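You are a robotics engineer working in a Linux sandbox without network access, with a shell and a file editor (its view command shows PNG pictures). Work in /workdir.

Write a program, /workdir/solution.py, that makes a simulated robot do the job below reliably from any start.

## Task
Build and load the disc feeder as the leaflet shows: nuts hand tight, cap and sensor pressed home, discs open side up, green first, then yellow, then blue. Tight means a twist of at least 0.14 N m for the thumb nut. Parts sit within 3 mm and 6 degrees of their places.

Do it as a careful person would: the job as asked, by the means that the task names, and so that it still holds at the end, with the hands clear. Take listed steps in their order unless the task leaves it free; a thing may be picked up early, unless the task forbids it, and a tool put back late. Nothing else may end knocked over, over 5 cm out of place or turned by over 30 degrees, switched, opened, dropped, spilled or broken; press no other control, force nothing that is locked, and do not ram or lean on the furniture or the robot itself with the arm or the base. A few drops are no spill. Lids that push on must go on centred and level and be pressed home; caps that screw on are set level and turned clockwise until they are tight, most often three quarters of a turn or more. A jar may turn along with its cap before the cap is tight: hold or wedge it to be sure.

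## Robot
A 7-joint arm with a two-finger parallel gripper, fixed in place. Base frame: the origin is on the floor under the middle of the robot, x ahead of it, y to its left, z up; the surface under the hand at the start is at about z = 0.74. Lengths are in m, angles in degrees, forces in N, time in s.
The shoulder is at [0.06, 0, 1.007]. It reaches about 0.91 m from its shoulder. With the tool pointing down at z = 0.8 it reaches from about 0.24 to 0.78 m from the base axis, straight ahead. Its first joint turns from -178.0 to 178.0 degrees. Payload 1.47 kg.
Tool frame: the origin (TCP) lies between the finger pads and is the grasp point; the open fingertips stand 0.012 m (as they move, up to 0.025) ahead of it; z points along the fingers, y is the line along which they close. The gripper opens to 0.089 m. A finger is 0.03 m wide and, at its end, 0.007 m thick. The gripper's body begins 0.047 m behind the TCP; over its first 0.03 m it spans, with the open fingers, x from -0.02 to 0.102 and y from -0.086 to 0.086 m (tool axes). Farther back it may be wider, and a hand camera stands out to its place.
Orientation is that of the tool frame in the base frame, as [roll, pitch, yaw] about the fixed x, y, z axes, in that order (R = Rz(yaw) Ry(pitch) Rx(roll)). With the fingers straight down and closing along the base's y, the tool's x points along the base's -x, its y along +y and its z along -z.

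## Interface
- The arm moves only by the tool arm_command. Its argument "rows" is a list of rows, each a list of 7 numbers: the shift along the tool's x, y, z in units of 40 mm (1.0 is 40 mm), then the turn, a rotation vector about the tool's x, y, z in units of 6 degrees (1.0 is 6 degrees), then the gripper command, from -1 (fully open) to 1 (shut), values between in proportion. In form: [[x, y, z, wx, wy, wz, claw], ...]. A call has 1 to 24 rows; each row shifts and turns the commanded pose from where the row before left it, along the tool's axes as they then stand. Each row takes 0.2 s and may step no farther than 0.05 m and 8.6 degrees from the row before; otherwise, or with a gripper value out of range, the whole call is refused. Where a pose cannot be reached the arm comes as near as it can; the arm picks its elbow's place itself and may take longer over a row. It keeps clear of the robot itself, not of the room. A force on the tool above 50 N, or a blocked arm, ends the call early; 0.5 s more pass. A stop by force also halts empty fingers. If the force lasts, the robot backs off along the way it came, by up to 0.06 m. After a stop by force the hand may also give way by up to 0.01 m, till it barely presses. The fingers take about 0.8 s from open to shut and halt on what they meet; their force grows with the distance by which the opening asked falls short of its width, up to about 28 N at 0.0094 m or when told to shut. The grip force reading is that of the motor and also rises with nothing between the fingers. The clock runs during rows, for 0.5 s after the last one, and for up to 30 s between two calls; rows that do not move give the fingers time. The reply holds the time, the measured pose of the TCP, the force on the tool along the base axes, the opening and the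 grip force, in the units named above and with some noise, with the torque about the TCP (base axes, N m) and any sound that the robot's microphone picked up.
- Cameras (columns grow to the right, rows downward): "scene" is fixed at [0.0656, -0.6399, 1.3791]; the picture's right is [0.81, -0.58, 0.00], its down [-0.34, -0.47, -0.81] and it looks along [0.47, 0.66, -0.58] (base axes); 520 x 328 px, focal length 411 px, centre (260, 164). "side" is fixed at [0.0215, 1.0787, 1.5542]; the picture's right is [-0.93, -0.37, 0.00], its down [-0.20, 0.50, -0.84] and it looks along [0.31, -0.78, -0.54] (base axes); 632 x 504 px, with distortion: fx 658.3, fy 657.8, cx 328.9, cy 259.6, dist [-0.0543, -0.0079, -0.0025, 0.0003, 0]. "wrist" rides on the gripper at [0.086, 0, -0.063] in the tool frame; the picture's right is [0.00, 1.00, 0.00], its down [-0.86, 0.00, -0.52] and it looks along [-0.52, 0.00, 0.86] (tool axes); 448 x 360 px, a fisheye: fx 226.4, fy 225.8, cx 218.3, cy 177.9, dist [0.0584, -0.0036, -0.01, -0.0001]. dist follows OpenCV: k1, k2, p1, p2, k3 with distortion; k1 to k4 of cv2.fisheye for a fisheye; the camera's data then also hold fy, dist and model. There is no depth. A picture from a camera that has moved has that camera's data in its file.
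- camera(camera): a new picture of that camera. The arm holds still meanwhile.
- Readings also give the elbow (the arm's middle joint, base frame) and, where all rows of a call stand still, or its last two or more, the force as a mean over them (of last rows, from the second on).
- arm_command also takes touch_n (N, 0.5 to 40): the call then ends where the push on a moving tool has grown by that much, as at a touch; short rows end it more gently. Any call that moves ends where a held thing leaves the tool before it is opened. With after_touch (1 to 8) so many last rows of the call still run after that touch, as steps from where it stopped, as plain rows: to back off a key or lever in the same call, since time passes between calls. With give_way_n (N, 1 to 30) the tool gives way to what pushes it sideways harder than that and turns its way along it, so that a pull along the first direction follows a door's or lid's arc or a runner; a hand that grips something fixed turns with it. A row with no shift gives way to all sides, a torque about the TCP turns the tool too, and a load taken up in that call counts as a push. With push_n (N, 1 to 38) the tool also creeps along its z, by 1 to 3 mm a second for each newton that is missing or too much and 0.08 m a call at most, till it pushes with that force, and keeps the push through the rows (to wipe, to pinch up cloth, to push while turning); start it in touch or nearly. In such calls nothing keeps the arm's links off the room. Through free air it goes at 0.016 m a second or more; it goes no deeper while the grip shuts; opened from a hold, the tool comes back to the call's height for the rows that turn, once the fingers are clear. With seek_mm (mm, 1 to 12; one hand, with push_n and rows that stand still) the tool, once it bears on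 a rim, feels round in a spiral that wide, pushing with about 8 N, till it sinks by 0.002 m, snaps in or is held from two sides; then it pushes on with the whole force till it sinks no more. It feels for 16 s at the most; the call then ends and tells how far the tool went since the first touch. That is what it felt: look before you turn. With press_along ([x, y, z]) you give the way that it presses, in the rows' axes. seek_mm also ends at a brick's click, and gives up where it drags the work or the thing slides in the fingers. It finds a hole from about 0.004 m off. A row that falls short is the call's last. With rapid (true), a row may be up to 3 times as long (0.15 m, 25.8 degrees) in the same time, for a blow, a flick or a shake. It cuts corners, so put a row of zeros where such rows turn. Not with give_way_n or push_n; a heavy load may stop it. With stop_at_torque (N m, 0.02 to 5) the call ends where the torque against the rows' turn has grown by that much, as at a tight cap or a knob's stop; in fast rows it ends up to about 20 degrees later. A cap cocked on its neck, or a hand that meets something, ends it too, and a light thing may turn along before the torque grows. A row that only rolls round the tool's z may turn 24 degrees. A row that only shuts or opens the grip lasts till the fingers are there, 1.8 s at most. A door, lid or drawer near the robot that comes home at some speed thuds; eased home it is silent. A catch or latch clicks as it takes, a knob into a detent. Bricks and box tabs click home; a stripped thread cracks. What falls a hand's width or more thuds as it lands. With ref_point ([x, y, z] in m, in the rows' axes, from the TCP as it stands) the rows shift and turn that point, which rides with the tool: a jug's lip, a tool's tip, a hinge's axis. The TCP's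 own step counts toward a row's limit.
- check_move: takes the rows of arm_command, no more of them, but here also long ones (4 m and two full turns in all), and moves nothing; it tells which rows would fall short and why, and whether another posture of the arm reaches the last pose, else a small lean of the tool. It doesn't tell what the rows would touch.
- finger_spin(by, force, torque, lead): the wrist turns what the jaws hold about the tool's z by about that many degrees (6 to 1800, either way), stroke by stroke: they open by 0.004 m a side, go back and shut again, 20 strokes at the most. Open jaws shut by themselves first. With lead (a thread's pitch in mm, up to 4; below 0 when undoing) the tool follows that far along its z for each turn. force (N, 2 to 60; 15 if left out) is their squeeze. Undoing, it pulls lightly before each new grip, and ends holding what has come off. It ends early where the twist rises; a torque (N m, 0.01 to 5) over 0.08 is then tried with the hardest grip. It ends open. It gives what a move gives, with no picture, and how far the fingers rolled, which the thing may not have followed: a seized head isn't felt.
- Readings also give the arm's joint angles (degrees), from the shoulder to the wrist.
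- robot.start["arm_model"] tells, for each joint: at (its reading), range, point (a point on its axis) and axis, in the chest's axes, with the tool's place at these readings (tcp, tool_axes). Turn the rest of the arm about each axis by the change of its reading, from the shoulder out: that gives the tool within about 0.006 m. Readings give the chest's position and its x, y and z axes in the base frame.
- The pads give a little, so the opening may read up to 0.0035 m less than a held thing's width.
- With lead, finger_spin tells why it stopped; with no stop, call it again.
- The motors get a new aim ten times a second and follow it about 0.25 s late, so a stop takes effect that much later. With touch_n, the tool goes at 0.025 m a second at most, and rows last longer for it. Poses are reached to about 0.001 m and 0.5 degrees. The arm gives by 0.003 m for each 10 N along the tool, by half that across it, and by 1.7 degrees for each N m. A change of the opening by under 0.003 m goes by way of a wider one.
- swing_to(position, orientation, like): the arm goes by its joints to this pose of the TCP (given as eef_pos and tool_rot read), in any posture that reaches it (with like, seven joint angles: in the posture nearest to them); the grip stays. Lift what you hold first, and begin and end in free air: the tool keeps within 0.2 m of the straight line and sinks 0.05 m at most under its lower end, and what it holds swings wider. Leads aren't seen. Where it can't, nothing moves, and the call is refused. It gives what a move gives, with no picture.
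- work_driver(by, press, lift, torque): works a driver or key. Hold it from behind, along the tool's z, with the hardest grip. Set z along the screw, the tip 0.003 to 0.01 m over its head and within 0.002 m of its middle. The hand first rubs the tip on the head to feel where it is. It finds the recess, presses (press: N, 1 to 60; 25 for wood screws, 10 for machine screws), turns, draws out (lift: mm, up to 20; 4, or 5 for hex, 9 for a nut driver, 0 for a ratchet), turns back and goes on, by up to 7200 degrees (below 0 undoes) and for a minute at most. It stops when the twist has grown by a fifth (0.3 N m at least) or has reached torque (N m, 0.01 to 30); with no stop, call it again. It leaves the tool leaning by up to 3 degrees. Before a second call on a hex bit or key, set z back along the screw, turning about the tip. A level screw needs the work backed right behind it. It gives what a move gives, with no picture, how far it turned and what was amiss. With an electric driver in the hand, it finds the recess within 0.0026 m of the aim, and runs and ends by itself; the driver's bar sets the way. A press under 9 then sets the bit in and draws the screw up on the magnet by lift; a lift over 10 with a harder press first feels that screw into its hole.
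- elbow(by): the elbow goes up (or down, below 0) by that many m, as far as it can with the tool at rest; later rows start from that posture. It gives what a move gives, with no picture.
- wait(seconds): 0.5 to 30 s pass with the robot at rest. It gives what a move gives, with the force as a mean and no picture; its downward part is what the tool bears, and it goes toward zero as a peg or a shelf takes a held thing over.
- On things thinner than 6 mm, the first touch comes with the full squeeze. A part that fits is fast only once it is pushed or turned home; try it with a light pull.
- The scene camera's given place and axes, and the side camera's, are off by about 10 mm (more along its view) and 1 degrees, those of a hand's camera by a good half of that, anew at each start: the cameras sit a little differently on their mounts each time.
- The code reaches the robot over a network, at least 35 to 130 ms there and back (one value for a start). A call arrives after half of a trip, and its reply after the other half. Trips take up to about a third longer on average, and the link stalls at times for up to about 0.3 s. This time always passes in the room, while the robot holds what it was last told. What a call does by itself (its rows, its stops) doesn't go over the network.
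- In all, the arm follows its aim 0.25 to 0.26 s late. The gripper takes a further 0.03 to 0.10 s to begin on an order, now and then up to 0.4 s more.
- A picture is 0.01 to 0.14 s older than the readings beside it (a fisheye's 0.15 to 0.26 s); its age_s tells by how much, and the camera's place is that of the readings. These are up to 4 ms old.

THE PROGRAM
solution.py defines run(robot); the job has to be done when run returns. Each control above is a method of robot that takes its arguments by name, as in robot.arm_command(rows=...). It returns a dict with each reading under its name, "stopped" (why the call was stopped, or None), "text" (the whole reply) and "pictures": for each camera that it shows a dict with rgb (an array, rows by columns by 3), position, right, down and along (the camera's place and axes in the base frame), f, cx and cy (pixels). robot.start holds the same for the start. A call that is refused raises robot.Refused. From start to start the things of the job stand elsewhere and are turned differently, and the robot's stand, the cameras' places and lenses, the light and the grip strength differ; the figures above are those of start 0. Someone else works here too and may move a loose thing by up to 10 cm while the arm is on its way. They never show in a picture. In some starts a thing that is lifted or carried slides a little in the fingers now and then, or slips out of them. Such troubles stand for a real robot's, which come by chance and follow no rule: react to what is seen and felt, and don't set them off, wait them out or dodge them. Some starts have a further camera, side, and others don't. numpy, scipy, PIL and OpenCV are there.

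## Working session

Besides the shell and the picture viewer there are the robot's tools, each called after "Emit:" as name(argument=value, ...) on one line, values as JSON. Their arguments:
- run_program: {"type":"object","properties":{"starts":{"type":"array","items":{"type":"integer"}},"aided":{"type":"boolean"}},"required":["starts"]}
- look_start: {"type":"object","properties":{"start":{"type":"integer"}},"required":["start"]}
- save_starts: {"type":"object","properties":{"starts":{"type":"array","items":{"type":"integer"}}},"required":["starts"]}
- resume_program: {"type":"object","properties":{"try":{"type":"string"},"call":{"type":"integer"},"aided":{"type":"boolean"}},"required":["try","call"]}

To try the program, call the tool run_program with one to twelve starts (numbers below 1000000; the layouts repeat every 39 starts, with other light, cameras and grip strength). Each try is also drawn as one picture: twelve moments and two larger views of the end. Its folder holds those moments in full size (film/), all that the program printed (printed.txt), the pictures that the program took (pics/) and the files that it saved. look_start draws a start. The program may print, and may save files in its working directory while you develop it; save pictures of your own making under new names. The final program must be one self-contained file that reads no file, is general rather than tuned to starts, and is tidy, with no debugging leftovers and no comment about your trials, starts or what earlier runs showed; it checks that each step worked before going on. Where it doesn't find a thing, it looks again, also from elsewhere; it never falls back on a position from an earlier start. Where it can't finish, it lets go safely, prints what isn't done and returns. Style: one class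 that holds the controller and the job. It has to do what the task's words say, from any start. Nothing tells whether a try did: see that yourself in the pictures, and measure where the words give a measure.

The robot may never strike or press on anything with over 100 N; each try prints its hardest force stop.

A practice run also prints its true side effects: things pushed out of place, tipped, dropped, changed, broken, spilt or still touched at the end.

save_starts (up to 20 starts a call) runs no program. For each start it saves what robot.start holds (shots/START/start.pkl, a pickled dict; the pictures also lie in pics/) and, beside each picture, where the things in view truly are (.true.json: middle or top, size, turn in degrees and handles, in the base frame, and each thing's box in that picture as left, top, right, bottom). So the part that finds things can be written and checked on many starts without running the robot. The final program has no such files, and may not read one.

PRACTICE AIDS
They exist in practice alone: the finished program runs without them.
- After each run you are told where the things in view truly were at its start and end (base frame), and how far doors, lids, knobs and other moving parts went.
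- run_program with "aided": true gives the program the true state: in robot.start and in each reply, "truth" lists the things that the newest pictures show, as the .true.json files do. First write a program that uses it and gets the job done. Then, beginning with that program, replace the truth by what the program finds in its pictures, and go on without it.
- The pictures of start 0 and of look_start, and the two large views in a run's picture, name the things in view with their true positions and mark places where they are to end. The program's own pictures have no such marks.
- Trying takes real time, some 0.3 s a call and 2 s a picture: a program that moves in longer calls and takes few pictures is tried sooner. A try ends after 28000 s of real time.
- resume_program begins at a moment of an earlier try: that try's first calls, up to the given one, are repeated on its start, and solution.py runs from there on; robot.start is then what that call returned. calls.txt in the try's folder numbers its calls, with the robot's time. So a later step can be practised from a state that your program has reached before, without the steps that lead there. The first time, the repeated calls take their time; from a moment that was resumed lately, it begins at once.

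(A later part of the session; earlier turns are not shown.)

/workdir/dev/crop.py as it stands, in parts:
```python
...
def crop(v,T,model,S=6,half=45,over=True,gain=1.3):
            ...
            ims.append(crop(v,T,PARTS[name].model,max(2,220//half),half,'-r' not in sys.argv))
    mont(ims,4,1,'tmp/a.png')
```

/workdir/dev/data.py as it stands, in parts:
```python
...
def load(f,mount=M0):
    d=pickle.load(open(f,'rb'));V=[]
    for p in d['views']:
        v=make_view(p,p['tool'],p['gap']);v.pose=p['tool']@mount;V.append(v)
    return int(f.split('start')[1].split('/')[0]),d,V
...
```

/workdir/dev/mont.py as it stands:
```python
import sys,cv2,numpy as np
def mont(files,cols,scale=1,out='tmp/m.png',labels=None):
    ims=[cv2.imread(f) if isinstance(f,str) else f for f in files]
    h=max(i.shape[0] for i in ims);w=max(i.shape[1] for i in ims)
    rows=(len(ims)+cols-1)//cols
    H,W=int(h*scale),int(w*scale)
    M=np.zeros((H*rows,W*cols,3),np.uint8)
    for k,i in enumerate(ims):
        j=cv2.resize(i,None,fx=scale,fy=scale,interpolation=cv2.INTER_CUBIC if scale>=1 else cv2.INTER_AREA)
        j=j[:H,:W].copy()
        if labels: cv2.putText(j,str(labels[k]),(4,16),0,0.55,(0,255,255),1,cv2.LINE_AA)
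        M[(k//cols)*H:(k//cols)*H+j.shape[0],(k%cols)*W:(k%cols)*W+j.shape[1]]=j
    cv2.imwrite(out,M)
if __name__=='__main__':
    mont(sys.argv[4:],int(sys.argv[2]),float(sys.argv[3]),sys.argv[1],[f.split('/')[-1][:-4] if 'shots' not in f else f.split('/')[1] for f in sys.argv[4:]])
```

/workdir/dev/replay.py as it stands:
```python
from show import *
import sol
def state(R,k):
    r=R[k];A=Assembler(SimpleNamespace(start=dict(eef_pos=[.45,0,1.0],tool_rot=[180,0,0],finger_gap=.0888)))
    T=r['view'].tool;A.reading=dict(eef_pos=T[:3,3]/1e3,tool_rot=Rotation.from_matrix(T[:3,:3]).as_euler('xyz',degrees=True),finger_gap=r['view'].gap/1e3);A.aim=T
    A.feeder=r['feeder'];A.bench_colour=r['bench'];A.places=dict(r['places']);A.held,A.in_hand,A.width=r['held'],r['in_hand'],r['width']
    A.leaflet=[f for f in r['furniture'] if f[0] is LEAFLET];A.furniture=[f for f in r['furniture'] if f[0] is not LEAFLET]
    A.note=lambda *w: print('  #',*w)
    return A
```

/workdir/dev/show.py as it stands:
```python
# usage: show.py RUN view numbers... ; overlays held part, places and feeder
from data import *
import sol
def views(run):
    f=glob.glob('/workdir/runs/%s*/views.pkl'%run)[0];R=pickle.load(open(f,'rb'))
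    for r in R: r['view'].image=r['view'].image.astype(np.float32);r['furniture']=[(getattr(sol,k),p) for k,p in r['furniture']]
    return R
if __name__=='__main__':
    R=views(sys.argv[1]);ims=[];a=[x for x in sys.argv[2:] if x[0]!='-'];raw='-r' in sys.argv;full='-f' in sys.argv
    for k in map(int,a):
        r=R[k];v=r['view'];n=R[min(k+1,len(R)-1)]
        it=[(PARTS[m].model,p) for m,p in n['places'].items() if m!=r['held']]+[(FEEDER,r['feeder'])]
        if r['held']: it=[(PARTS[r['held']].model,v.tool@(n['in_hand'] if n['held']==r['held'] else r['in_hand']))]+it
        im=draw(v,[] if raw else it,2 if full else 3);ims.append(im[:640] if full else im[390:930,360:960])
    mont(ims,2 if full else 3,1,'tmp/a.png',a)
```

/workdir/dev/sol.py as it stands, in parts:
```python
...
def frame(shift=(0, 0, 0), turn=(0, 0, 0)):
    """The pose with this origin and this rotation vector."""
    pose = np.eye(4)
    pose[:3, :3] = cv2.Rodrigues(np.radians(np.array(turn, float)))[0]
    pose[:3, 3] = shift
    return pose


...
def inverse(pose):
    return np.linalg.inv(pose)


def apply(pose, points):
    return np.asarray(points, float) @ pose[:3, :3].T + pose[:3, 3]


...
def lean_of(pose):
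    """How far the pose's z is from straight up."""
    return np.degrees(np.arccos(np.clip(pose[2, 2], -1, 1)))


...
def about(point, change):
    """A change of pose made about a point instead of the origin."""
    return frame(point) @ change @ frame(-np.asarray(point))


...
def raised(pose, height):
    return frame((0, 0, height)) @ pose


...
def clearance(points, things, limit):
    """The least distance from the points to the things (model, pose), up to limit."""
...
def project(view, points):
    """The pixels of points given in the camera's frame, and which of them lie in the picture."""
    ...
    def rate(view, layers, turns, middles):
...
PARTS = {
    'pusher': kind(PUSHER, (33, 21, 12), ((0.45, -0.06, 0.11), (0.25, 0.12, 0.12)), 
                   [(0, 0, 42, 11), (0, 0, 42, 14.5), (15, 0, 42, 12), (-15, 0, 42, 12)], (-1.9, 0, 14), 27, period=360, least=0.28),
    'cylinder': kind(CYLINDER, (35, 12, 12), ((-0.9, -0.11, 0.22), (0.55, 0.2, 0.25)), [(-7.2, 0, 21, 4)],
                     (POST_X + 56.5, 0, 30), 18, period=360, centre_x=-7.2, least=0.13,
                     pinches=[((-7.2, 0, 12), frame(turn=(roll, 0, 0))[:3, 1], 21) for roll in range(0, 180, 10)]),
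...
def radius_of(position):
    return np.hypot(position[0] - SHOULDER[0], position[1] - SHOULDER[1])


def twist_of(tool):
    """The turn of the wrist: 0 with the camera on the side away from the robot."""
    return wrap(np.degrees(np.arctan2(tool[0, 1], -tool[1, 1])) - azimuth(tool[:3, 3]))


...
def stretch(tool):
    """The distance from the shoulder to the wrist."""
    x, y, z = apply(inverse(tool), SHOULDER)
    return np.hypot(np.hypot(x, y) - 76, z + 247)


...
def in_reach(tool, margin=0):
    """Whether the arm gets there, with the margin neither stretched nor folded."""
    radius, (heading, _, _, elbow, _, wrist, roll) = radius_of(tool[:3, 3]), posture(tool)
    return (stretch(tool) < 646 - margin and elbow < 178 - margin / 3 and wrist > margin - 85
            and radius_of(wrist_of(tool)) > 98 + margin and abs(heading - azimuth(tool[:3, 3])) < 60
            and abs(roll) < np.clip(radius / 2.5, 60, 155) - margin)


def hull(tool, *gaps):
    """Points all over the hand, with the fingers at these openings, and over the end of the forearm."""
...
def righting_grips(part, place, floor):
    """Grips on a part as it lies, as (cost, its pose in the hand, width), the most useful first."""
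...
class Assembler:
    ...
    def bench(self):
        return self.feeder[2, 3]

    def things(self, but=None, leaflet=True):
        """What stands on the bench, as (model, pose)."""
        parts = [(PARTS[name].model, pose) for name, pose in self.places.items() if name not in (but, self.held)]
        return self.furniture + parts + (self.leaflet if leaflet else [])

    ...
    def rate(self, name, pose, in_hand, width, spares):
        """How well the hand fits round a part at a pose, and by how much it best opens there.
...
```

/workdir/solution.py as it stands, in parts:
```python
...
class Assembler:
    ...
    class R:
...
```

View /workdir/runs/020_start12/film.png

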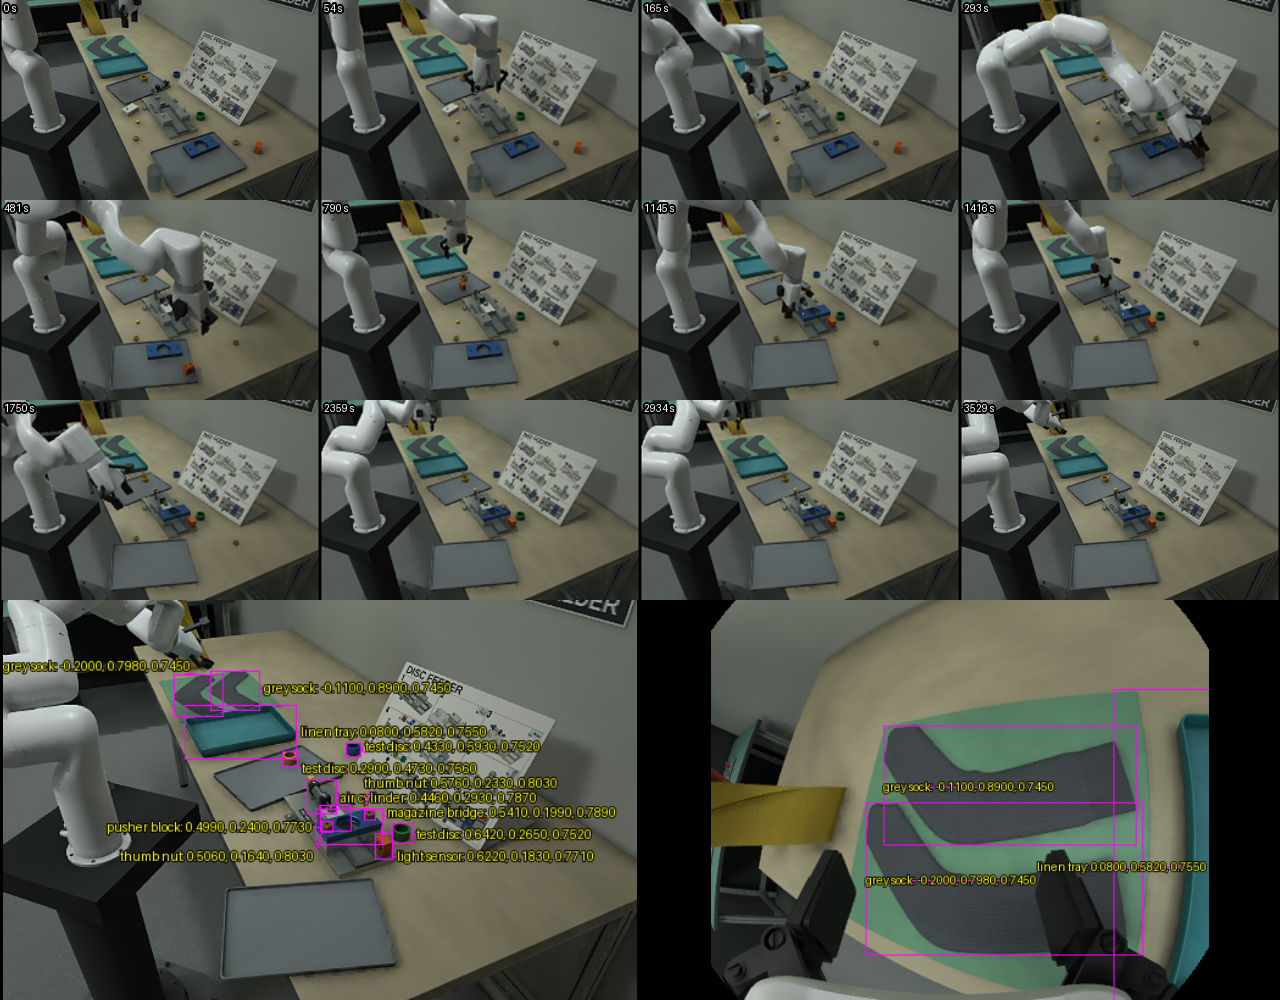

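```bash
cd /workdir && sed -n 136,215p runs/020_start12/log.txt | sed 's/  */ /g' | cut -c1-190 | grep -v "view \|# newest" | head -60; ls runs/020_start12 runs/020_start12/film; cat robot_model.txt 2>/dev/null | head; python3 -c "
import pickle;s=pickle.load(open('/workdir/shots/0/start.pkl','rb'));print(s['arm_model'])"
```

```text
== install sensor cpu 93
120 follow<travel<hover 1 [441.3 299.3 860.9] F [0.3 0.2 0.4] gap 88.3 J [ 28 11 11 123 -3 47 -95] 
121 align<follow<travel [458.9 298. 862.9] F [1.2 1.2 0.3] gap 88.3 J [ 33 13 3 120 2 48 -93] dev 0 dz -0
122 align<follow<travel [476.8 297.9 860.4] F [ 0. 0.8 -0.8] gap 88.3 J [ 32 15 2 116 6 48 -90] dev 0 dz 0
123 align<follow<travel [494.6 296.5 860.3] F [ 1.2 0.2 -0.1] gap 88.3 J [ 25 17 7 114 6 48 -86] dev 0 dz -0
124 align<follow<travel [512.7 293.7 861.3] F [ 0.3 0. -0.1] gap 88.3 J [ 24 19 7 112 10 47 -83] dev 0 dz -0
125 align<follow<travel [531. 292.4 861.4] F [ 0.1 0.2 -0.5] gap 88.3 J [ 20 20 9 110 11 46 -78] dev 0 dz -0
126 align<follow<travel [549.5 288.4 861.4] F [0.4 0. 0.3] gap 88.3 J [ 19 22 9 110 14 44 -75] dev 0 dz -0
127 align<follow<travel [568. 284.5 861.8] F [0.6 0.1 0.8] gap 88.3 J [ 13 23 14 109 14 41 -70] dev 0 dz -0
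128 align<follow<travel [586.3 280. 863.3] F [-0.3 0.2 0.7] gap 88.3 J [ 12 24 13 108 17 38 -66] dev 0 dz -0
129 align<follow<travel [604.5 273.6 862.9] F [1. 0. 1.] gap 88.3 J [ 8 25 17 108 16 34 -60] dev 0 dz -0
130 align<follow<travel [622.9 268.7 863.4] F [ 0.3 -0.6 0. ] gap 88.3 J [ 7 26 16 108 18 30 -57] dev 0 dz -0
131 align<follow<travel [641.4 261.4 863.7] F [0.1 0.3 0.4] gap 88.3 J [ 4 28 19 108 17 25 -50] dev 0 dz -0
132 align<follow<travel [660.5 254.6 864.6] F [ 0.7 -0.3 -0.6] gap 88.3 J [ 6 29 17 108 18 20 -46] dev 0 dz -0
133 align<follow<travel [679.1 245.1 864.1] F [ 0. -0.9 0.4] gap 88.3 J [ 4 30 18 108 13 14 -36] dev 0 dz -0
134 align<follow<travel [696.6 237.8 864.8] F [-0.7 -1.6 -0.5] gap 88.3 J [ 8 31 14 107 14 10 -30] dev 0 dz -0
135 align<follow<travel [714.8 227. 864.6] F [ 1.1 -0.1 -0.5] gap 88.3 J [ 10 33 10 106 7 6 -17] dev 1 dz -0
136 align<follow<travel [733.2 216.7 865.1] F [ 0.8 0.1 -0.2] gap 88.3 J [ 15 35 4 104 2 2 -5] dev 1 dz -1
137 align<follow<travel [751.1 206.4 864.7] F [ 0.1 -0.4 -0.8] gap 88.3 J [ 21 37 -6 102 -5 0 10] dev 1 dz -1
138 align<follow<travel [769. 194.1 864.5] F [ 0.2 -0.3 0. ] gap 88.3 J [ 28 41 -16 99 -12 -1 26] dev 2 dz -1
139 align<follow<travel [786.6 183.3 865. ] F [-0.8 0.2 1. ] gap 88.3 J [ 34 45 -25 95 -17 0 40] dev 1 dz -1
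140 align<follow<travel [803.9 169. 864.6] F [-0.4 -0.7 -0.4] gap 88.3 J [ 40 50 -34 91 -13 2 48] dev 2 dz -2
141 align<follow<travel [812.3 164.1 864.9] F [-0.2 0. -1.1] gap 88.3 J [ 42 53 -38 88 -11 3 52] dev 1 dz -0
142 align<follow<travel [812.8 164.1 823.7] F [-0.2 0.7 -0.2] gap 88.3 J [ 42 59 -39 87 -10 0 54] dev 0 dz 0
143 align<hover<pick [812.8 163.9 824.1] F [ 0.1 -0.9 0. ] gap 88.3 J [ 42 59 -39 87 -10 0 54] dev 0 dz 0
 # settle sensor 0.94 82.88 rival 0.90 97.20 lean 0.00 0.00 [-0.11 -0.19 0.2 ]
 # grip [-18.02 -0. 25.7 ] [97.53 97.53 45.47] 32.00 20 twist -22.64 lean 50.00
146 follow<travel<pick 1 [812.8 163.9 824. ] F [0. 0. 0.3] gap 52.3 J [ 42 59 -39 87 -10 0 54] 
147 align<follow<travel [846.2 156.4 799.1] F [0. 0.3 0.5] gap 52.3 J [ 35 66 -35 75 -9 3 53] dev 1 dz 0
148 align<follow<travel [846.2 156.1 795.3] F [-0.3 -0.9 0.5] gap 52.3 J [ 35 66 -35 75 -9 3 53] dev 0 dz 0
 # settle sensor 0.82 70.37 rival 0.76 64.07 lean 0.01 0.02 [-0.12 -0. 0.04]
151 align<pick<install [846.1 156.2 795.6] F [ 0.4 1. -0.3] gap 52.3 J [ 35 66 -35 75 -9 3 53] dev 0 dz -0
152 pick<install<work 5 {'touch_n': 6} [874.3 150.1 770.3] F [0.6 0.2 0.1] gap 52.3 J [ 29 74 -32 61 -8 7 52] 
153 set_fingers<pick<install 2 [875. 150.6 770.3] F [0.8 0.3 0.5] gap 32.2 J [ 29 75 -32 60 -8 7 52] 
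 # gripped 0.78 [-0.08 0. -0.1 ] [-0.03 0.76 -0.23]
156 pick<install<work 3 {'touch_n': 14} [875. 148.7 782.6] F [-0.3 -0.2 -1.2] gap 32.2 J [ 29 73 -32 62 -8 7 51] 
157 follow<travel<park 1 [875.1 148.7 782.7] F [ 1. -0.9 -0.5] gap 32.2 J [ 29 73 -32 62 -8 7 51] 
158 align<follow<travel [850.2 119.5 781.5] F [ 0.2 0.4 -0.8] gap 32.2 J [ 34 68 -36 74 -8 2 54] dev 2 dz -1
159 align<follow<travel [816.7 82. 792.8] F [ 0.6 -0.3 2.8] gap 32.2 J [ 39 63 -42 88 -7 -1 57] dev 1 dz -1
160 align<follow<travel [784.5 53.8 792.3] F [2.4 5.3 9. ] gap 32.2 J [ 46 63 -44 97 22 -5 36] dev 4 dz -1
161 align<follow<travel [747.7 21. 792.6] F [4.8 4.2 8.3] gap 32.2 J [ 50 62 -46 105 40 -7 24] dev 1 dz -0 heard: thud
162 align<follow<travel [709.8 -7.2 792.3] F [7.5 3.6 9.4] gap 32.2 J [ 53 59 -47 113 42 -9 25] dev 0 dz -0
163 align<follow<travel [664.5 -38. 792.4] F [-0.1 -0.5 -0.1] gap 32.2 J [ 58 57 -50 122 44 -9 26] dev 1 dz -0
164 align<follow<travel [664.4 -38. 792.3] F [-1.1 -0.8 0. ] gap 32.2 J [ 58 57 -50 122 45 -9 26] dev 0 dz -0
 # hold 0.39 [-10.87 0.03 9.13] [ 0. -0. -0.] 
 # hold 0.60 [-3.78 0.02 6.02] [ 0.01 5.23 -0.01] <
167 follow<travel<park 1 [664.4 -38. 792.4] F [-0.5 0.1 -1.3] gap 32.2 J [ 58 57 -50 122 45 -9 26] 
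168 align<follow<travel [664.1 -40.4 792.6] F [ 0.2 0.4 -0.4] gap 32.2 J [ 37 43 -30 125 37 -23 9] dev 14 dz -13
169 align<follow<travel [663.2 -41.7 793.1] F [-0.7 -0.1 -0.9] gap 32.2 J [ 17 36 -16 129 16 -29 6] dev 7 dz -6
170 align<follow<travel [663.5 -43.5 802.7] F [-0.3 1. 0.3] gap 32.2 J [ -4 32 0 130 -1 -28 0] dev 5 dz -5
171 align<follow<travel [663.3 -43.1 800.4] F [ 1.2 -0.1 -0.6] gap 32.2 J [ -4 33 0 130 0 -28 0] dev 0 dz -0
 # park [663.49 -43.25 782.38] lean 45.00 part lean 0.23
172 park<install<work 5 {'touch_n': 3} [664.9 -43.1 791.4] F [-0.2 0.1 0.2] gap 32.2 J [ -4 34 0 130 0 -29 0] STOP stopped in row 5: the force on the tool changed by as much as was asked; th
173 set_fingers<release<park 2 [664.9 -43.2 791.4] F [0. 0.1 0.6] gap 46.0 J [ -4 34 0 130 0 -29 0] 
174 release<park<install 4 [640.1 -41.8 814.4] F [-0.1 -0.6 0. ] gap 46.0 J [ -4 28 0 136 -1 -29 0] 
175 follow<travel<hover 2 [640.9 -42.4 870.4] F [-0.4 0.2 -0.5] gap 88.8 J [ -4 18 0 137 -1 -20 0] 
176 align<follow<travel [648.7 -42.2 872.7] F [-0.8 0.2 -1. ] gap 88.8 J [ -6 16 2 129 -1 1 0] dev 2 dz -2
177 align<follow<travel [656.4 -41.9 871.9] F [ 0. -0.4 -0.3] gap 88.8 J [ -5 18 1 118 -1 20 0] dev 2 dz -1
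178 align<follow<travel [664.1 -42.9 871.2] F [-0.1 -0.3 -0.2] gap 88.8 J [ -5 24 1 105 -1 40 0] dev 2 dz -1
179 align<follow<travel [671.9 -43.3 868.9] F [0.4 0.5 0.8] gap 88.8 J [-5 33 1 88 -1 59 0] dev 2 dz -1
runs/020_start12:
calls.txt
film
film.png
log.txt
pics
printed.txt
solution.py
views.pkl

runs/020_start12/film:
00_0s.png
01_54s.png
02_165s.png
03_293s.png
04_481s.png
05_790s.png
06_1145s.png
07_1416s.png
08_1750s.png
09_2359s.png
10_2934s.png
11_3529s.png
{'at': [85.96, -31.78, -58.76, 122.64, -27.57, 76.77, -141.73], 'range': [[-175.0, 175.0], [-116.0, 118.0], [-175.0, 175.0], [-3.0, 181.0], [-175.0, 175.0], [-95.0, 178.0], [-175.0, 175.0]], 'point': [[0.06, 0.0, 0.0], [0.06, 0.0, 0.0], [0.0491, -0.1539, 0.2491], [0.0955, -0.134, 0.2634], [0.3919, 0.0541, 0.2521], [0.3919, 0.0541, 0.2521], [0.4516, 0.1012, 0.1551]], 'axis': [[0.0, 0.0, 1.0], [-0.9975, 0.0704, 0.0], [-0.0371, -0.5254, 0.8501], [-0.4662, 0.7615, 0.4503], [0.7643, 0.603, -0.2285], [-0.6194, 0.7851, -0.0004], [0.0005, -0.0001, -1.0]], 'slides': [False, False, False, False, False, False, False], 'tcp': [0.4516, 0.1011, 0.0053], 'tool_axes': [[-1.0, 0.0, -0.0005], [0.0, 1.0, -0.0001], [0.0005, -0.0001, -1.0]]}
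```

```bash
cd /workdir
cat > dev/t7.py <<'E'
from crop import *
# t7.py name half RUN... : raw crops of the part in all inspect/find views
name=sys.argv[1];half=int(sys.argv[2]);ims=[];lab=[]
for run in sys.argv[3:]:
    run,_,rng=run.partition(':');R=views(run);ks=range(*map(int,rng.split('-'))) if rng else range(len(R))
    for k in ks:
        r=R[k]
        if r['name']!=name or r['held'] or not ('inspect' in r['chain'] or 'find' in r['chain']) or 'survey' in r['chain']: continue
        n=next((q for q in R[k+1:] if name in q['places']),None)
        if n is None: continue
        v=r['view'];T=n['places'][name];uv,ok=project(v,apply(inverse(v.pose),T[:3,3]))
        if not ok: continue
        c=crop(v,T,PARTS[name].model,4,half,False,1);c=np.clip(c*(200/np.percentile(c,99)),0,255).astype(np.uint8)
        ims.append(cv2.resize(c,(160,160),interpolation=cv2.INTER_AREA));lab.append('%s %d L%.0f'%(run[9:],k,lean_of(T)))
ims=[cv2.putText(i.copy(),l,(2,12),0,.42,(255,255,255),1) for i,l in zip(ims,lab)][:70];ims+=[ims[0]*0]*(-len(ims)%10)
cv2.imwrite('tmp/a.png',np.vstack([np.hstack(ims[i:i+10]) for i in range(0,len(ims),10)]))
E
OMP_NUM_THREADS=1 python3 dev/t7.py cap 24 020_start12 020_start27:38-70
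```

```text
(no output)
```

View /workdir/tmp/a.png

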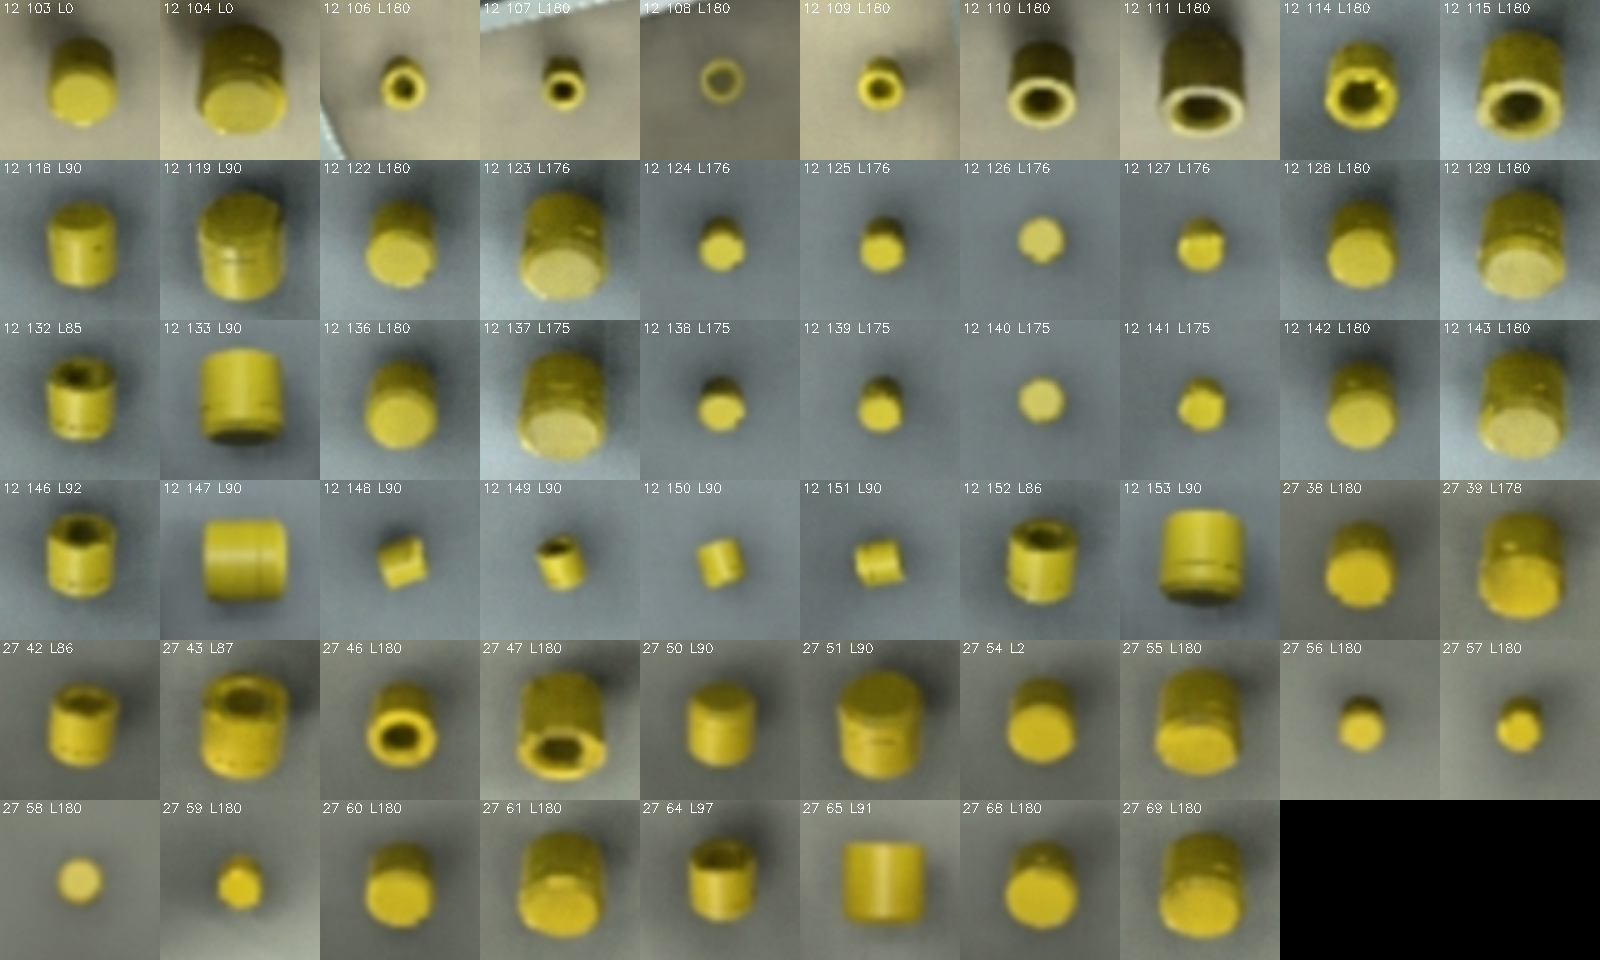

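```bash
cd /workdir && OMP_NUM_THREADS=1 python3 dev/t7.py sensor 48 020_start12 020_start34 020_start37
```

```text
(no output)
```

View /workdir/tmp/a.png

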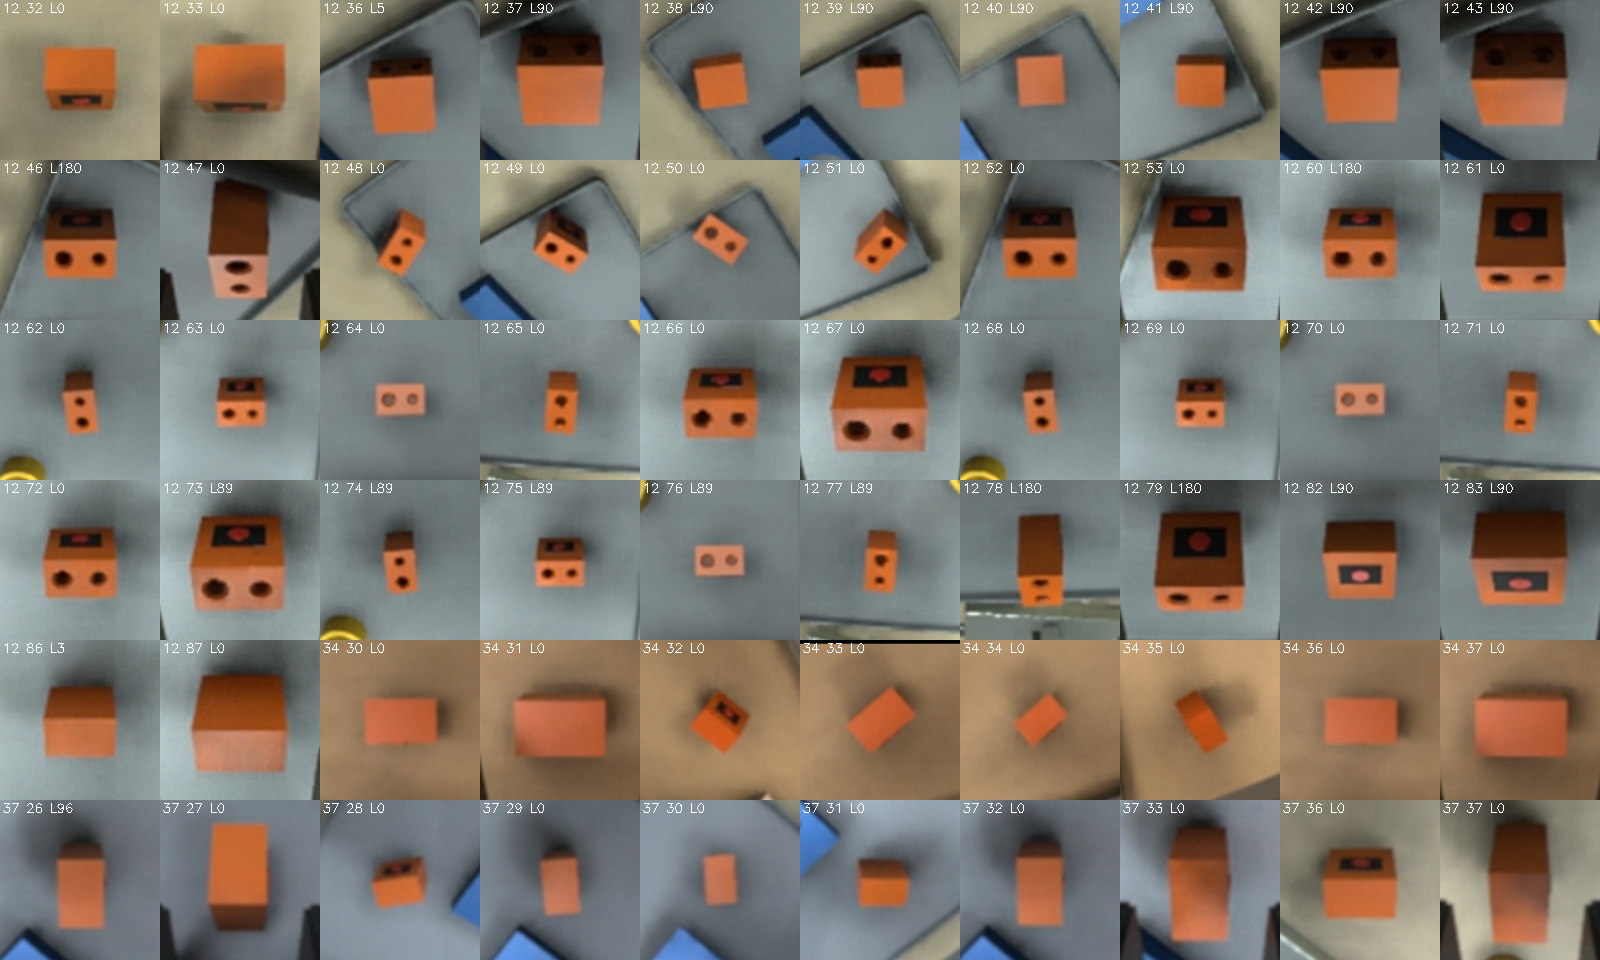

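```bash
cd /workdir && cat > dev/t8.py <<'E'
from data import *
import re
for st in range(0,39,5):
    s=pickle.load(open('/workdir/shots/%d/start.pkl'%st,'rb'));print(st,np.round(s['chest position'],4),np.round(s['arm_model']['point'][1],4),np.round(np.array(s['eef_pos'])-s['arm_model']['tcp']-np.array(s['chest position']),4),s['joint angles'])
def fk(M,q):
    T=np.eye(4)
    for pt,ax,at,a in zip(M['point'],M['axis'],M['at'],q): T=T@about(1e3*np.array(pt),frame(turn=np.array(ax)*(a-at)))
    P=np.eye(4);P[:3,:3]=np.array(M['tool_axes']).T;P[:3,3]=1e3*np.array(M['tcp']);return frame((0,0,1007))@T@P
M=s['arm_model'];print(fk(M,np.zeros(7)).round(2))
T=[np.eye(4)]
for pt,ax,at in zip(M['point'],M['axis'],M['at']):
    print(apply(T[-1],1e3*np.array(pt)).round(1),(T[-1][:3,:3]@ax).round(3));T.append(T[-1]@about(1e3*np.array(pt),frame(turn=np.array(ax)*(-at))))
E
python3 dev/t8.py; grep -n "swing_to" runs/020_start12/calls.txt | sed -n 20,26p | cut -c1-120; sed -n 120,128p runs/020_start12/calls.txt | cut -c1-100;  sed -n 625,642p runs/020_start12/calls.txt | cut -c1-100; grep -n "^63[0-9] " runs/020_start12/log.txt | sed 's/  */ /g' | cut -c1-170
```

```text
0 [0.   0.   1.01] [0.06 0.   0.  ] [-0.  0.  0.] [86.0, -31.8, -58.8, 122.6, -27.6, 76.8, -141.7]
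5 [ 0.   -0.    1.01] [0.06 0.   0.  ] [-0.  0.  0.] [35.0, -7.4, -2.2, 117.4, -0.3, 69.9, -147.1]
10 [ 0.   -0.    1.01] [0.06 0.   0.  ] [-0. -0. -0.] [70.4, -25.8, -41.8, 128.8, -17.8, 71.9, -142.7]
15 [ 0.   -0.    1.01] [0.06 0.   0.  ] [-0.  0.  0.] [-36.7, -19.4, 10.6, 114.7, 3.5, 84.4, 153.0]
20 [0.   0.   1.01] [0.06 0.   0.  ] [0. 0. 0.] [43.4, -17.9, -2.1, 112.9, -0.6, 85.0, -138.5]
25 [ 0.   -0.    1.01] [0.06 0.   0.  ] [-0.  0. -0.] [54.2, -14.4, -20.5, 116.9, -5.1, 76.7, -144.5]
30 [0.   0.   1.01] [0.06 0.   0.  ] [0. 0. 0.] [-95.4, -45.9, 54.6, 120.3, 35.8, 90.4, 129.3]
35 [0.   0.   1.01] [0.06 0.   0.  ] [ 0. -0.  0.] [72.0, -20.2, -0.7, 113.6, -0.2, 86.6, -108.6]
[[  -1.     -0.     -0.    -41.16]
 [   0.     -1.     -0.     -0.05]
 [  -0.     -0.      1.   1889.19]
 [   0.      0.      0.      1.  ]]
[60.  0.  0.] [0. 0. 1.]
[60.  0.  0.] [-0.  1.  0.]
[ 60.   0. 293.] [ 0. -0.  1.]
[112.5   0.1 293. ] [-0.  1.  0.]
[ 34.9  -0.  635.4] [-0. -0.  1.]
[ 34.9  -0.  635.4] [0. 1. 0.]
[-41.1  -0.  732.4] [-0. -0.  1.]
127:127 258.0 s swing_to
128:128 258.9 s swing_to
129:129 260.0 s swing_to
130:130 261.0 s swing_to
131:131 261.9 s swing_to
132:132 262.8 s swing_to
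133:133 263.8 s swing_to
120 251.6 s arm_command
121 252.6 s swing_to
122 253.5 s swing_to
123 254.4 s swing_to
124 255.3 s swing_to
125 256.2 s swing_to
126 257.1 s swing_to
127 258.0 s swing_to
128 258.9 s swing_to
625 1139.8 s wait
626 1139.9 s camera
627 1143.1 s swing_to
628 1144.6 s arm_command
629 1146.0 s arm_command
630 1147.1 s wait
631 1147.2 s camera
632 1148.5 s arm_command
633 1150.5 s arm_command
634 1151.7 s swing_to
635 1153.0 s swing_to
636 1155.3 s arm_command
637 1157.4 s swing_to
638 1158.5 s wait
639 1159.5 s swing_to
640 1160.8 s swing_to
641 1162.7 s arm_command
642 1163.9 s swing_to
719:632 pick<install<work 3 {'touch_n': 14} [420.3 197. 781.1] F [0.7 0.7 0.1] gap 15.8 J [ 34 14 -4 132 -2 44 -11] 
720:633 follow<travel<park 1 [419.8 196.8 791.2] F [-1.1 -0.4 -0.9] gap 15.8 J [ 34 13 -4 132 -2 45 -11] 
721:634 align<follow<travel [386.1 221. 788.2] F [ 0.8 -0.3 0.3] gap 15.8 J [ 36 4 -1 148 2 25 -12] dev 3 dz -1
722:635 align<follow<travel [359.1 247.5 788.3] F [-0.3 0.3 0.2] gap 15.8 J [ 38 1 6 159 22 3 -26] dev 10 dz -2
723:636 swing_to REFUSED it found no way there; nothing moved
724:637 align<follow<travel 4 [342.2 282. 796.1] F [ 0.6 0.1 -0.7] gap 15.8 J [-25 22 80 162 49 -27 -54] 
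725:638 align<follow<travel [344.8 296.5 782.6] F [0.6 0.7 3.3] gap 15.8 J [ 24 20 22 166 5 -45 -12] STOP the force on the tool passed its limit at 50 N (the readings are
```

```bash
cd /workdir && sed -n '/== install green/,$p' runs/020_start1/log.txt | sed 's/ F \[[^]]*\]//;s/  */ /g' | cut -c1-170 | head -16; OMP_NUM_THREADS=1 python3 - <<'E'
import sys;sys.path.insert(0,'dev')
from replay import *
R=views('020_start37');A=state(R,len(R)-1)
for n in ('first nut','second nut'):
    p=PARTS[n];P=A.places[n];print(n,P[:3,3],radius_of(P[:3,3]),(inverse(A.leaflet[0][1])@P)[:3,3],len(righting_grips(p,P,A.bench)),A.bench)
n='first nut';p=PARTS[n];P=A.places[n]
for c,ih,w in righting_grips(p,P,A.bench)[:8]:
    t=P@inverse(ih);print(round(c),round(180-lean_of(t)),round(twist_of(t)),round(stretch(t)),[round(clearance(hull(t,w,w+7),[q],30),1) for q in A.things(but=n)],hull(t,w,w+7)[:,2].min()-A.bench,clearance(hull(t,w+7),[(p.model,P)],9),in_reach(raised(t,70)),A.rate(n,P,ih,w,(7,12,20)))
E
```

```text
== install green disc cpu 276
793 follow<travel<hover 11 [600.9 304.4 860.2] gap 88.8 J [22 35 9 86 -6 59 3] 
 view 129 inspect<pick<install
 # settle green disc 0.75 123.09 rival 0.79 71.60 lean 0.02 180.00 [-0.12 0.33 -0.03]
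 # newest 0.75
 # grip [-0. -0. 35.13] [ -90. -155.88 -0. ] 40 20 twist 0.70 lean 0.02
796 follow<travel<pick 17 [660. 338.1 973.7] gap 59.9 J [28 61 7 22 -6 97 0] SHORT 
 # MISHAP green disc the arm fell short
798 swing_to REFUSED it found no way there; nothing moved
799 align<recover<install 4 [659. 336.6 979.9] gap 59.9 J [28 58 4 27 -4 95 0] SHORT 
 # MISHAP green disc the arm fell short
801 swing_to REFUSED it found no way there; nothing moved
802 align<recover<install 4 [657. 336.2 987. ] gap 59.9 J [29 60 4 21 -3 98 0] SHORT 
 # MISHAP green disc the arm fell short
804 swing_to REFUSED it found no way there; nothing moved
805 align<recover<install 4 [655.7 335.7 990.4] gap 59.9 J [29 60 4 22 -3 98 0] SHORT 
first nut [891.55  51.98 739.91] 833.1740320862971 [ 293.6  -122.39   -1.46] 5 739.885783471402
second nut [500.24   7.92 739.97] 440.30828427406 [  78.54 -452.26   -1.26] 408 739.885783471402
18 40 -4 616 [30, 30, np.float64(2.0), 30, 30, 30, 30, 30, 30, 30, 30, 30, np.float64(19.6), 30, 30] 1.643370879007307 3.722915860309172 True (np.float64(3.7436736717664556), 7)
18 40 12 619 [30, 30, np.float64(4.4), 30, 30, 30, 30, 30, 30, 30, 30, 30, 30, 30, 30] 1.642604109993954 3.722926459698506 True (np.float64(7.2595251251243), 20)
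18 40 -19 623 [30, 30, np.float64(-0.0), 30, 30, 30, 30, 30, 30, 30, 30, 30, np.float64(16.8), 30, np.float64(25.9)] 1.6450156528445632 3.722906224880921 True None
18 40 27 630 [30, 30, np.float64(8.4), 30, 30, 30, 30, 30, 30, 30, 30, 30, 30, 30, 30] 1.6427675724655728 3.722937300835243 True (np.float64(7.4878267924035065), 20)
19 40 -34 639 [30, 30, np.float64(-0.1), 30, 30, 30, 30, 30, 30, 30, 30, 30, np.float64(8.6), 30, np.float64(18.9)] 1.6474263962784335 3.72289820981897 True None
```

```bash
cd /workdir && for s in 12 34 1; do echo == $s; sed -n '/== install tube/,/== install green/p' runs/020_start$s/log.txt | grep "# fallen\|# newest\|# settle\|MISHAP" | sed 's/[()]//g;s/  */ /g' | cut -c1-150 | grep -v "settle" | head -12; done; sed -n '/== install yellow/,/== install blue/p' runs/020_start9/log.txt | grep "# " | sed 's/[()]//g;s/  */ /g' | cut -c1-150 | head -8;  grep -h "# seat\|# seek\|== inst\|# gripped" runs/020_start*/log.txt | sed 's/== install \([a-z]*\).*/@\1/;s/# gripped [0-9.]* \[ *\([^ ]*\) .*/g\1/;s/# se\(..\) /\1/;s/False//;s/True/!/' | tr -d '\n' | tr '@' '\n' | sed 's/  */ /g' | sort | grep -v "^[a-z]*$" | sed 's/\(g[-0-9.]* *\)*\(g[-0-9.]*\)/\2/' | cut -c1-130 | grep -v "^blue\|^green\|^yellow"
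```

```text
== 12
 # newest 0.10
 # MISHAP tube the tube is not where it was
 # fallen tube [0.34, 7, 0.0, [ 634., -174., 763.], 86, 0.34, 7, 0.0, [ 634., -174., 763.], 86, 0.34, 7, 0.0, [ 634., -173., 763.], 86]
 # fallen tube [0.55, 7, 0.0, [ 9., 780., 781.], 48, 0.44, 2, 1.0, [ 8., 766., 765.], 90, 0.54, 6, 1.0, [ 10., 779., 783.], 48]
 # newest 0.31
 # MISHAP tube the tube is not where it was
 # fallen tube [0.37, 14, 1.0, [-98., 740., 770.], 81, 0.37, 14, 1.0, [-98., 740., 770.], 81, 0.34, 8, 1.0, [-20., 773., 765.], 90]
 # newest 0.13
 # MISHAP tube the tube is not where it was
 # fallen tube [0.43, 22, 1.0, [-93., 826., 765.], 90, 0.4, 20, 0.0, [-96., 709., 759.], 81, 0.43, 22, 1.0, [-93., 826., 765.], 90]
 # newest 0.14
 # MISHAP tube the tube is not where it was
== 34
 # newest 0.13
 # MISHAP tube the tube is not where it was
 # fallen tube [0.53, 78, 1.0, [623., 340., 780.], 0, 0.53, 78, 1.0, [623., 340., 780.], 0, 0.53, 78, 1.0, [623., 340., 780.], 0]
 # newest 0.49
 # newest 0.51
== 1
 # newest 0.31
 # MISHAP tube the tube is not where it was
 # fallen tube [0.63, 98, 1.0, [250., 47., 780.], 0, 0.62, 97, 1.0, [250., 47., 780.], 0, 0.63, 98, 1.0, [250., 47., 780.], 0]
 # newest 0.63
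 # newest 0.62
 # newest 0.62
 # newest 0.55
 # settle yellow disc 0.83 118.35 rival 0.96 88.87 lean 0.01 179.52 [0.26 0.36 0.06]
 # newest 0.83
 # grip [-16. 0. 33.02] [ 39. 145.56 10.45] 40.00 20 twist 26.40 lean 30.00
 # settle yellow disc 0.84 144.35 rival 0.93 89.68 lean 0.00 178.39 [-0.01 0. 0.39]
 # newest 0.83
 # gripped 0.62 [-0.06 0.24 -0.04] [0.17 0.35 0.43]
 # hold 0.60 [ 0.16 -0.02 -0.23] [-0. -0. -0.] <
 # hold 0.62 [ 0.31 -0.03 -0.47] [-0.02 -0.28 -0.01] 
bridge g-0.03 at[ 0.41 -0.12 -0.12] 
bridge g-0.11 at[0.73 0.35 0.18] 
bridge g-0.15 at[0.79 0.06 0.29] 
bridge g-0.54 at[ 0.58 0.01 -0.35] 
bridge g-0.73 at[ 0.04 0.07 -0.55] 
bridge g0.1 at[ 0.57 -0.19 0.08] 
cap g-0.06 at[-0.61 -0.6 1.54] ek[-0.98 -0.17 0.39] !
cap g-0.06 at[-0.72 0.41 2.1 ] ek[ 0.27 0.29 -0.42] !
cap g-0.54 at[-0.8 -0.17 1.83] ek[-0.7 0.15 0.33] !
cap g0.19
cap g0.04 at[-0.58 0.52 2.23] ek[ 0.89 0.04 -3.45] !
cap g0.09 at[-1.04 0.26 2.05] ek[-1.01 0.05 0.59] !
cylinder g-0.01 at[-0.07 -0.01 0.2 ] 
cylinder g-0.03 at[ 0.13 0.53 -0.66] 
cylinder g-0.05 at[ 0.24 0.45 -0.49] 
cylinder g-0.23 at[-0.37 0.65 -0.25] 
cylinder g0.06 at[-0.1 0.77 -0.51] 
cylinder g0.06 at[ 0.08 -0.47 -0.23] 
first g-0.41 at[-0.32 0.02 5.44] 
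first g0.02 at[-0.33 -0.14 5.63] 
first g0.02 at[0.1 0.08 6.14] 
first g0.32 at[-0.53 0.05 5.58] 
pusher g-0.05 at[-0.56 0.74 0.5 ] 
pusher g-0.08 at[-0.02 -0.26 -0.25] 
pusher g-0.21 at[ 0.3 0.55 -0.16] 
pusher g-0.28 at[-0.3 -0.48 0.01] 
pusher g0.22 at[0.29 0.71 0.75] 
pusher g0.32 at[ 0.1 0.96 -0.2 ] 
second g-0.18 at[-0.08 -0.09 6.12] 
second g-0.19 at[-0.11 -0.05 6. ] 
second g0.01 at[ 1.45 -0.03 5. ] 
second g-0.03 at[-0.04 0.11 6.37] 
sensor g0.07 at[1.15 0.11 7.75] ek[ 4.93 -2.03 7.6 ] at[0.93 0.62 7.85] ek[0.8 4.72 7.63] g-0.89 g-0.55 g-0.35 at[0.36 0.04 5.84] 
sensor g-0.1 at[-0.25 -0.28 -0.38] !
sensor g-0.3 at[-0.17 -0.05 -0.04] !
sensor g-0.12 at[ 0.1 0.06 -0. ] !
sensor g0.22 at[0.24 0.24 0.22] !
sensor g0.26 at[-0.11 -0.13 0.53] !
tube g0.57 at[1.27 0.28 0.53] 
tube g-0.4 at[ 0.59 -0.16 -0.44] 
tube g-0.36 at[ 0.51 -0.23 -0.62] 
```

```bash
cd /workdir && cat runs/0{16,19,20}_start*/log.txt | grep "# settle" | sed 's/ disc//;s/first //;s/second //' | awk '$5>15 {print $3, $8/$5, $10, $11}' | python3 -c "
import sys,collections,numpy as np
D=collections.defaultdict(list)
for l in sys.stdin:
    n,r,a,b=l.split();D[n].append(float(r))
for n,v in D.items(): print(n,len(v),np.round(np.percentile(v,[0,25,50,75,90,100]),2))"; for d in runs/0{16,19,20}_start*; do awk '/== install/{n=$3} /# newest/{print n,$3}' $d/log.txt; done | python3 -c "
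import sys,collections,numpy as np
D=collections.defaultdict(list)
for l in sys.stdin:
    n,r=l.split();D[n].append(float(r))
for n,v in D.items(): print(n,len(v),sorted(v)[:22] if n=='tube' else sorted(v)[:7])"
```

```text
pusher 25 [-0.18  0.58  0.68  0.78  0.97  1.27]
cylinder 20 [0.24 0.29 0.39 0.43 0.57 0.93]
sensor 64 [0.74 0.92 1.02 1.09 1.2  1.7 ]
bridge 21 [1. 1. 1. 1. 1. 1.]
cap 73 [0.4  0.81 1.   1.23 1.5  2.56]
nut 116 [1. 1. 1. 1. 1. 1.]
tube 48 [1. 1. 1. 1. 1. 1.]
green 9 [0.55 0.58 0.65 0.67 0.73 0.73]
yellow 15 [0.6  0.64 0.66 1.32 1.63 1.66]
blue 6 [0.46 0.5  0.65 0.68 0.69 0.7 ]
pusher 22 [0.05, 0.67, 0.67, 0.67, 0.69, 0.69, 0.71]
cylinder 20 [0.59, 0.6, 0.61, 0.62, 0.63, 0.64, 0.65]
sensor 44 [0.26, 0.52, 0.74, 0.74, 0.75, 0.76, 0.76]
bridge 19 [0.12, 0.74, 0.79, 0.8, 0.81, 0.83, 0.83]
cap 105 [0.02, 0.41, 0.41, 0.45, 0.49, 0.5, 0.54]
first 49 [0.6, 0.62, 0.65, 0.67, 0.68, 0.69, 0.7]
second 14 [0.48, 0.48, 0.58, 0.63, 0.73, 0.78, 0.78]
tube 35 [0.1, 0.11, 0.13, 0.13, 0.14, 0.15, 0.15, 0.17, 0.19, 0.23, 0.24, 0.24, 0.24, 0.25, 0.27, 0.28, 0.31, 0.31, 0.38, 0.42, 0.45, 0.47]
green 10 [0.3, 0.61, 0.65, 0.67, 0.7, 0.71, 0.72]
yellow 12 [0.66, 0.66, 0.75, 0.76, 0.76, 0.78, 0.79]
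blue 6 [0.59, 0.69, 0.75, 0.76, 0.77, 0.79]
```

```bash
cd /workdir && sed -n '/== install yellow/,/== install blue/p' runs/020_start9/log.txt | grep "# \|heard\|STOP" | sed 's/[()]//g;s/ F \[[^]]*\]//;s/  */ /g' | cut -c1-150 | sed -n 9,30p; grep -B3 -A3 "newest 0.30" runs/0{16,19,20}*/log.txt | sed 's/[()]//g;s/ F \[[^]]*\]//;s/  */ /g' | cut -c1-190
```

```text
 # park [174.67 590.49 779.46] lean 30.00 part lean 0.02
398 park<install<work 5 {'touch_n': 3} [174.8 590.2 780.5] gap 39.8 J [ 79 31 0 124 3 -5 -2] STOP stopped in row 5: the force on the tool changed by a
 # settle yellow disc 0.69 101.13 rival 0.90 116.35 lean 0.01 179.20 [-0.19 -0.39 0.14]
 # newest 0.90
 # grip [ 0.45 -0. 8.23] [-77.03 -20.64 131.94] 40.00 20 twist -0.05 lean 60.00
 # settle yellow disc 0.82 102.26 rival 0.75 152.91 lean 179.99 0.03 [ 0.11 -0.1 -0.26]
 # newest 0.81
 # MISHAP yellow disc the yellow disc lies otherwise than it seemed
 # settle yellow disc 0.84 43.82 rival 0.78 71.22 lean 180.00 0.00 [-0.05 -0.13 -0.56]
 # settle yellow disc 0.84 43.82 rival 0.78 71.22 lean 180.00 0.00 [-0.05 -0.13 -0.56]
 # settle yellow disc 0.82 42.15 rival 0.77 69.87 lean 179.99 0.00 [-0.05 -0.12 -0.41]
 # fallen yellow disc [0.78, 71, 0.45, [175., 592., 755.], 0, 0.78, 71, 0.45, [175., 592., 755.], 0, 0.77, 70, 0.46, [175., 592., 755.], 0]
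 # settle yellow disc 0.74 75.50 rival 0.84 49.22 lean 0.01 179.97 [-0.01 -0.1 0.16]
 # newest 0.66
 # grip [ 0. -0. 35.13] [ -23.49 -178.46 -0. ] 40 20 twist 1.95 lean 0.01
 # settle yellow disc 0.75 86.88 rival 0.83 55.70 lean 0.01 179.95 [ 0.04 -0.01 0.12]
 # newest 0.76
 # gripped 0.51 [-0.66 0.2 -0.01] [ 0.54 -0.14 -0.01]
 # hold 0.66 [-0. -0.01 -0.08] [-0. -0.01 0. ] <
 # hold 0.66 [-0.09 -0.01 -0.06] [-0.02 -0.19 -0. ] 
 # hold 0.65 [-0. -0. -0.03] [-0. -0.01 -0. ] <
 # hold 0.67 [-0.19 -0. 0.05] [-0.02 -0.34 -0. ] 
runs/019_start3/log.txt-379 align<hover<pick [-95.6 773.9 820.2] gap 88.4 J [ 64 71 53 79 22 5 -85] dev 0 dz 0
runs/019_start3/log.txt- view 87 inspect<pick<install
runs/019_start3/log.txt- # settle green disc 0.28 -1.68 rival 0.30 0.25 lean 124.39 57.33 [-5.23 6.34 -0.47]
runs/019_start3/log.txt: # newest 0.30
runs/019_start3/log.txt- # MISHAP green disc the green disc is not where it was
runs/019_start3/log.txt-383 align<recover<install [-96.2 773. 850. ] gap 88.4 J [ 64 66 52 80 23 6 -82] dev 0 dz 0
runs/019_start3/log.txt-384 align<recover<install [-95.8 773.4 850.4] gap 88.4 J [ 64 66 52 80 23 7 -82] dev 0 dz 0
```

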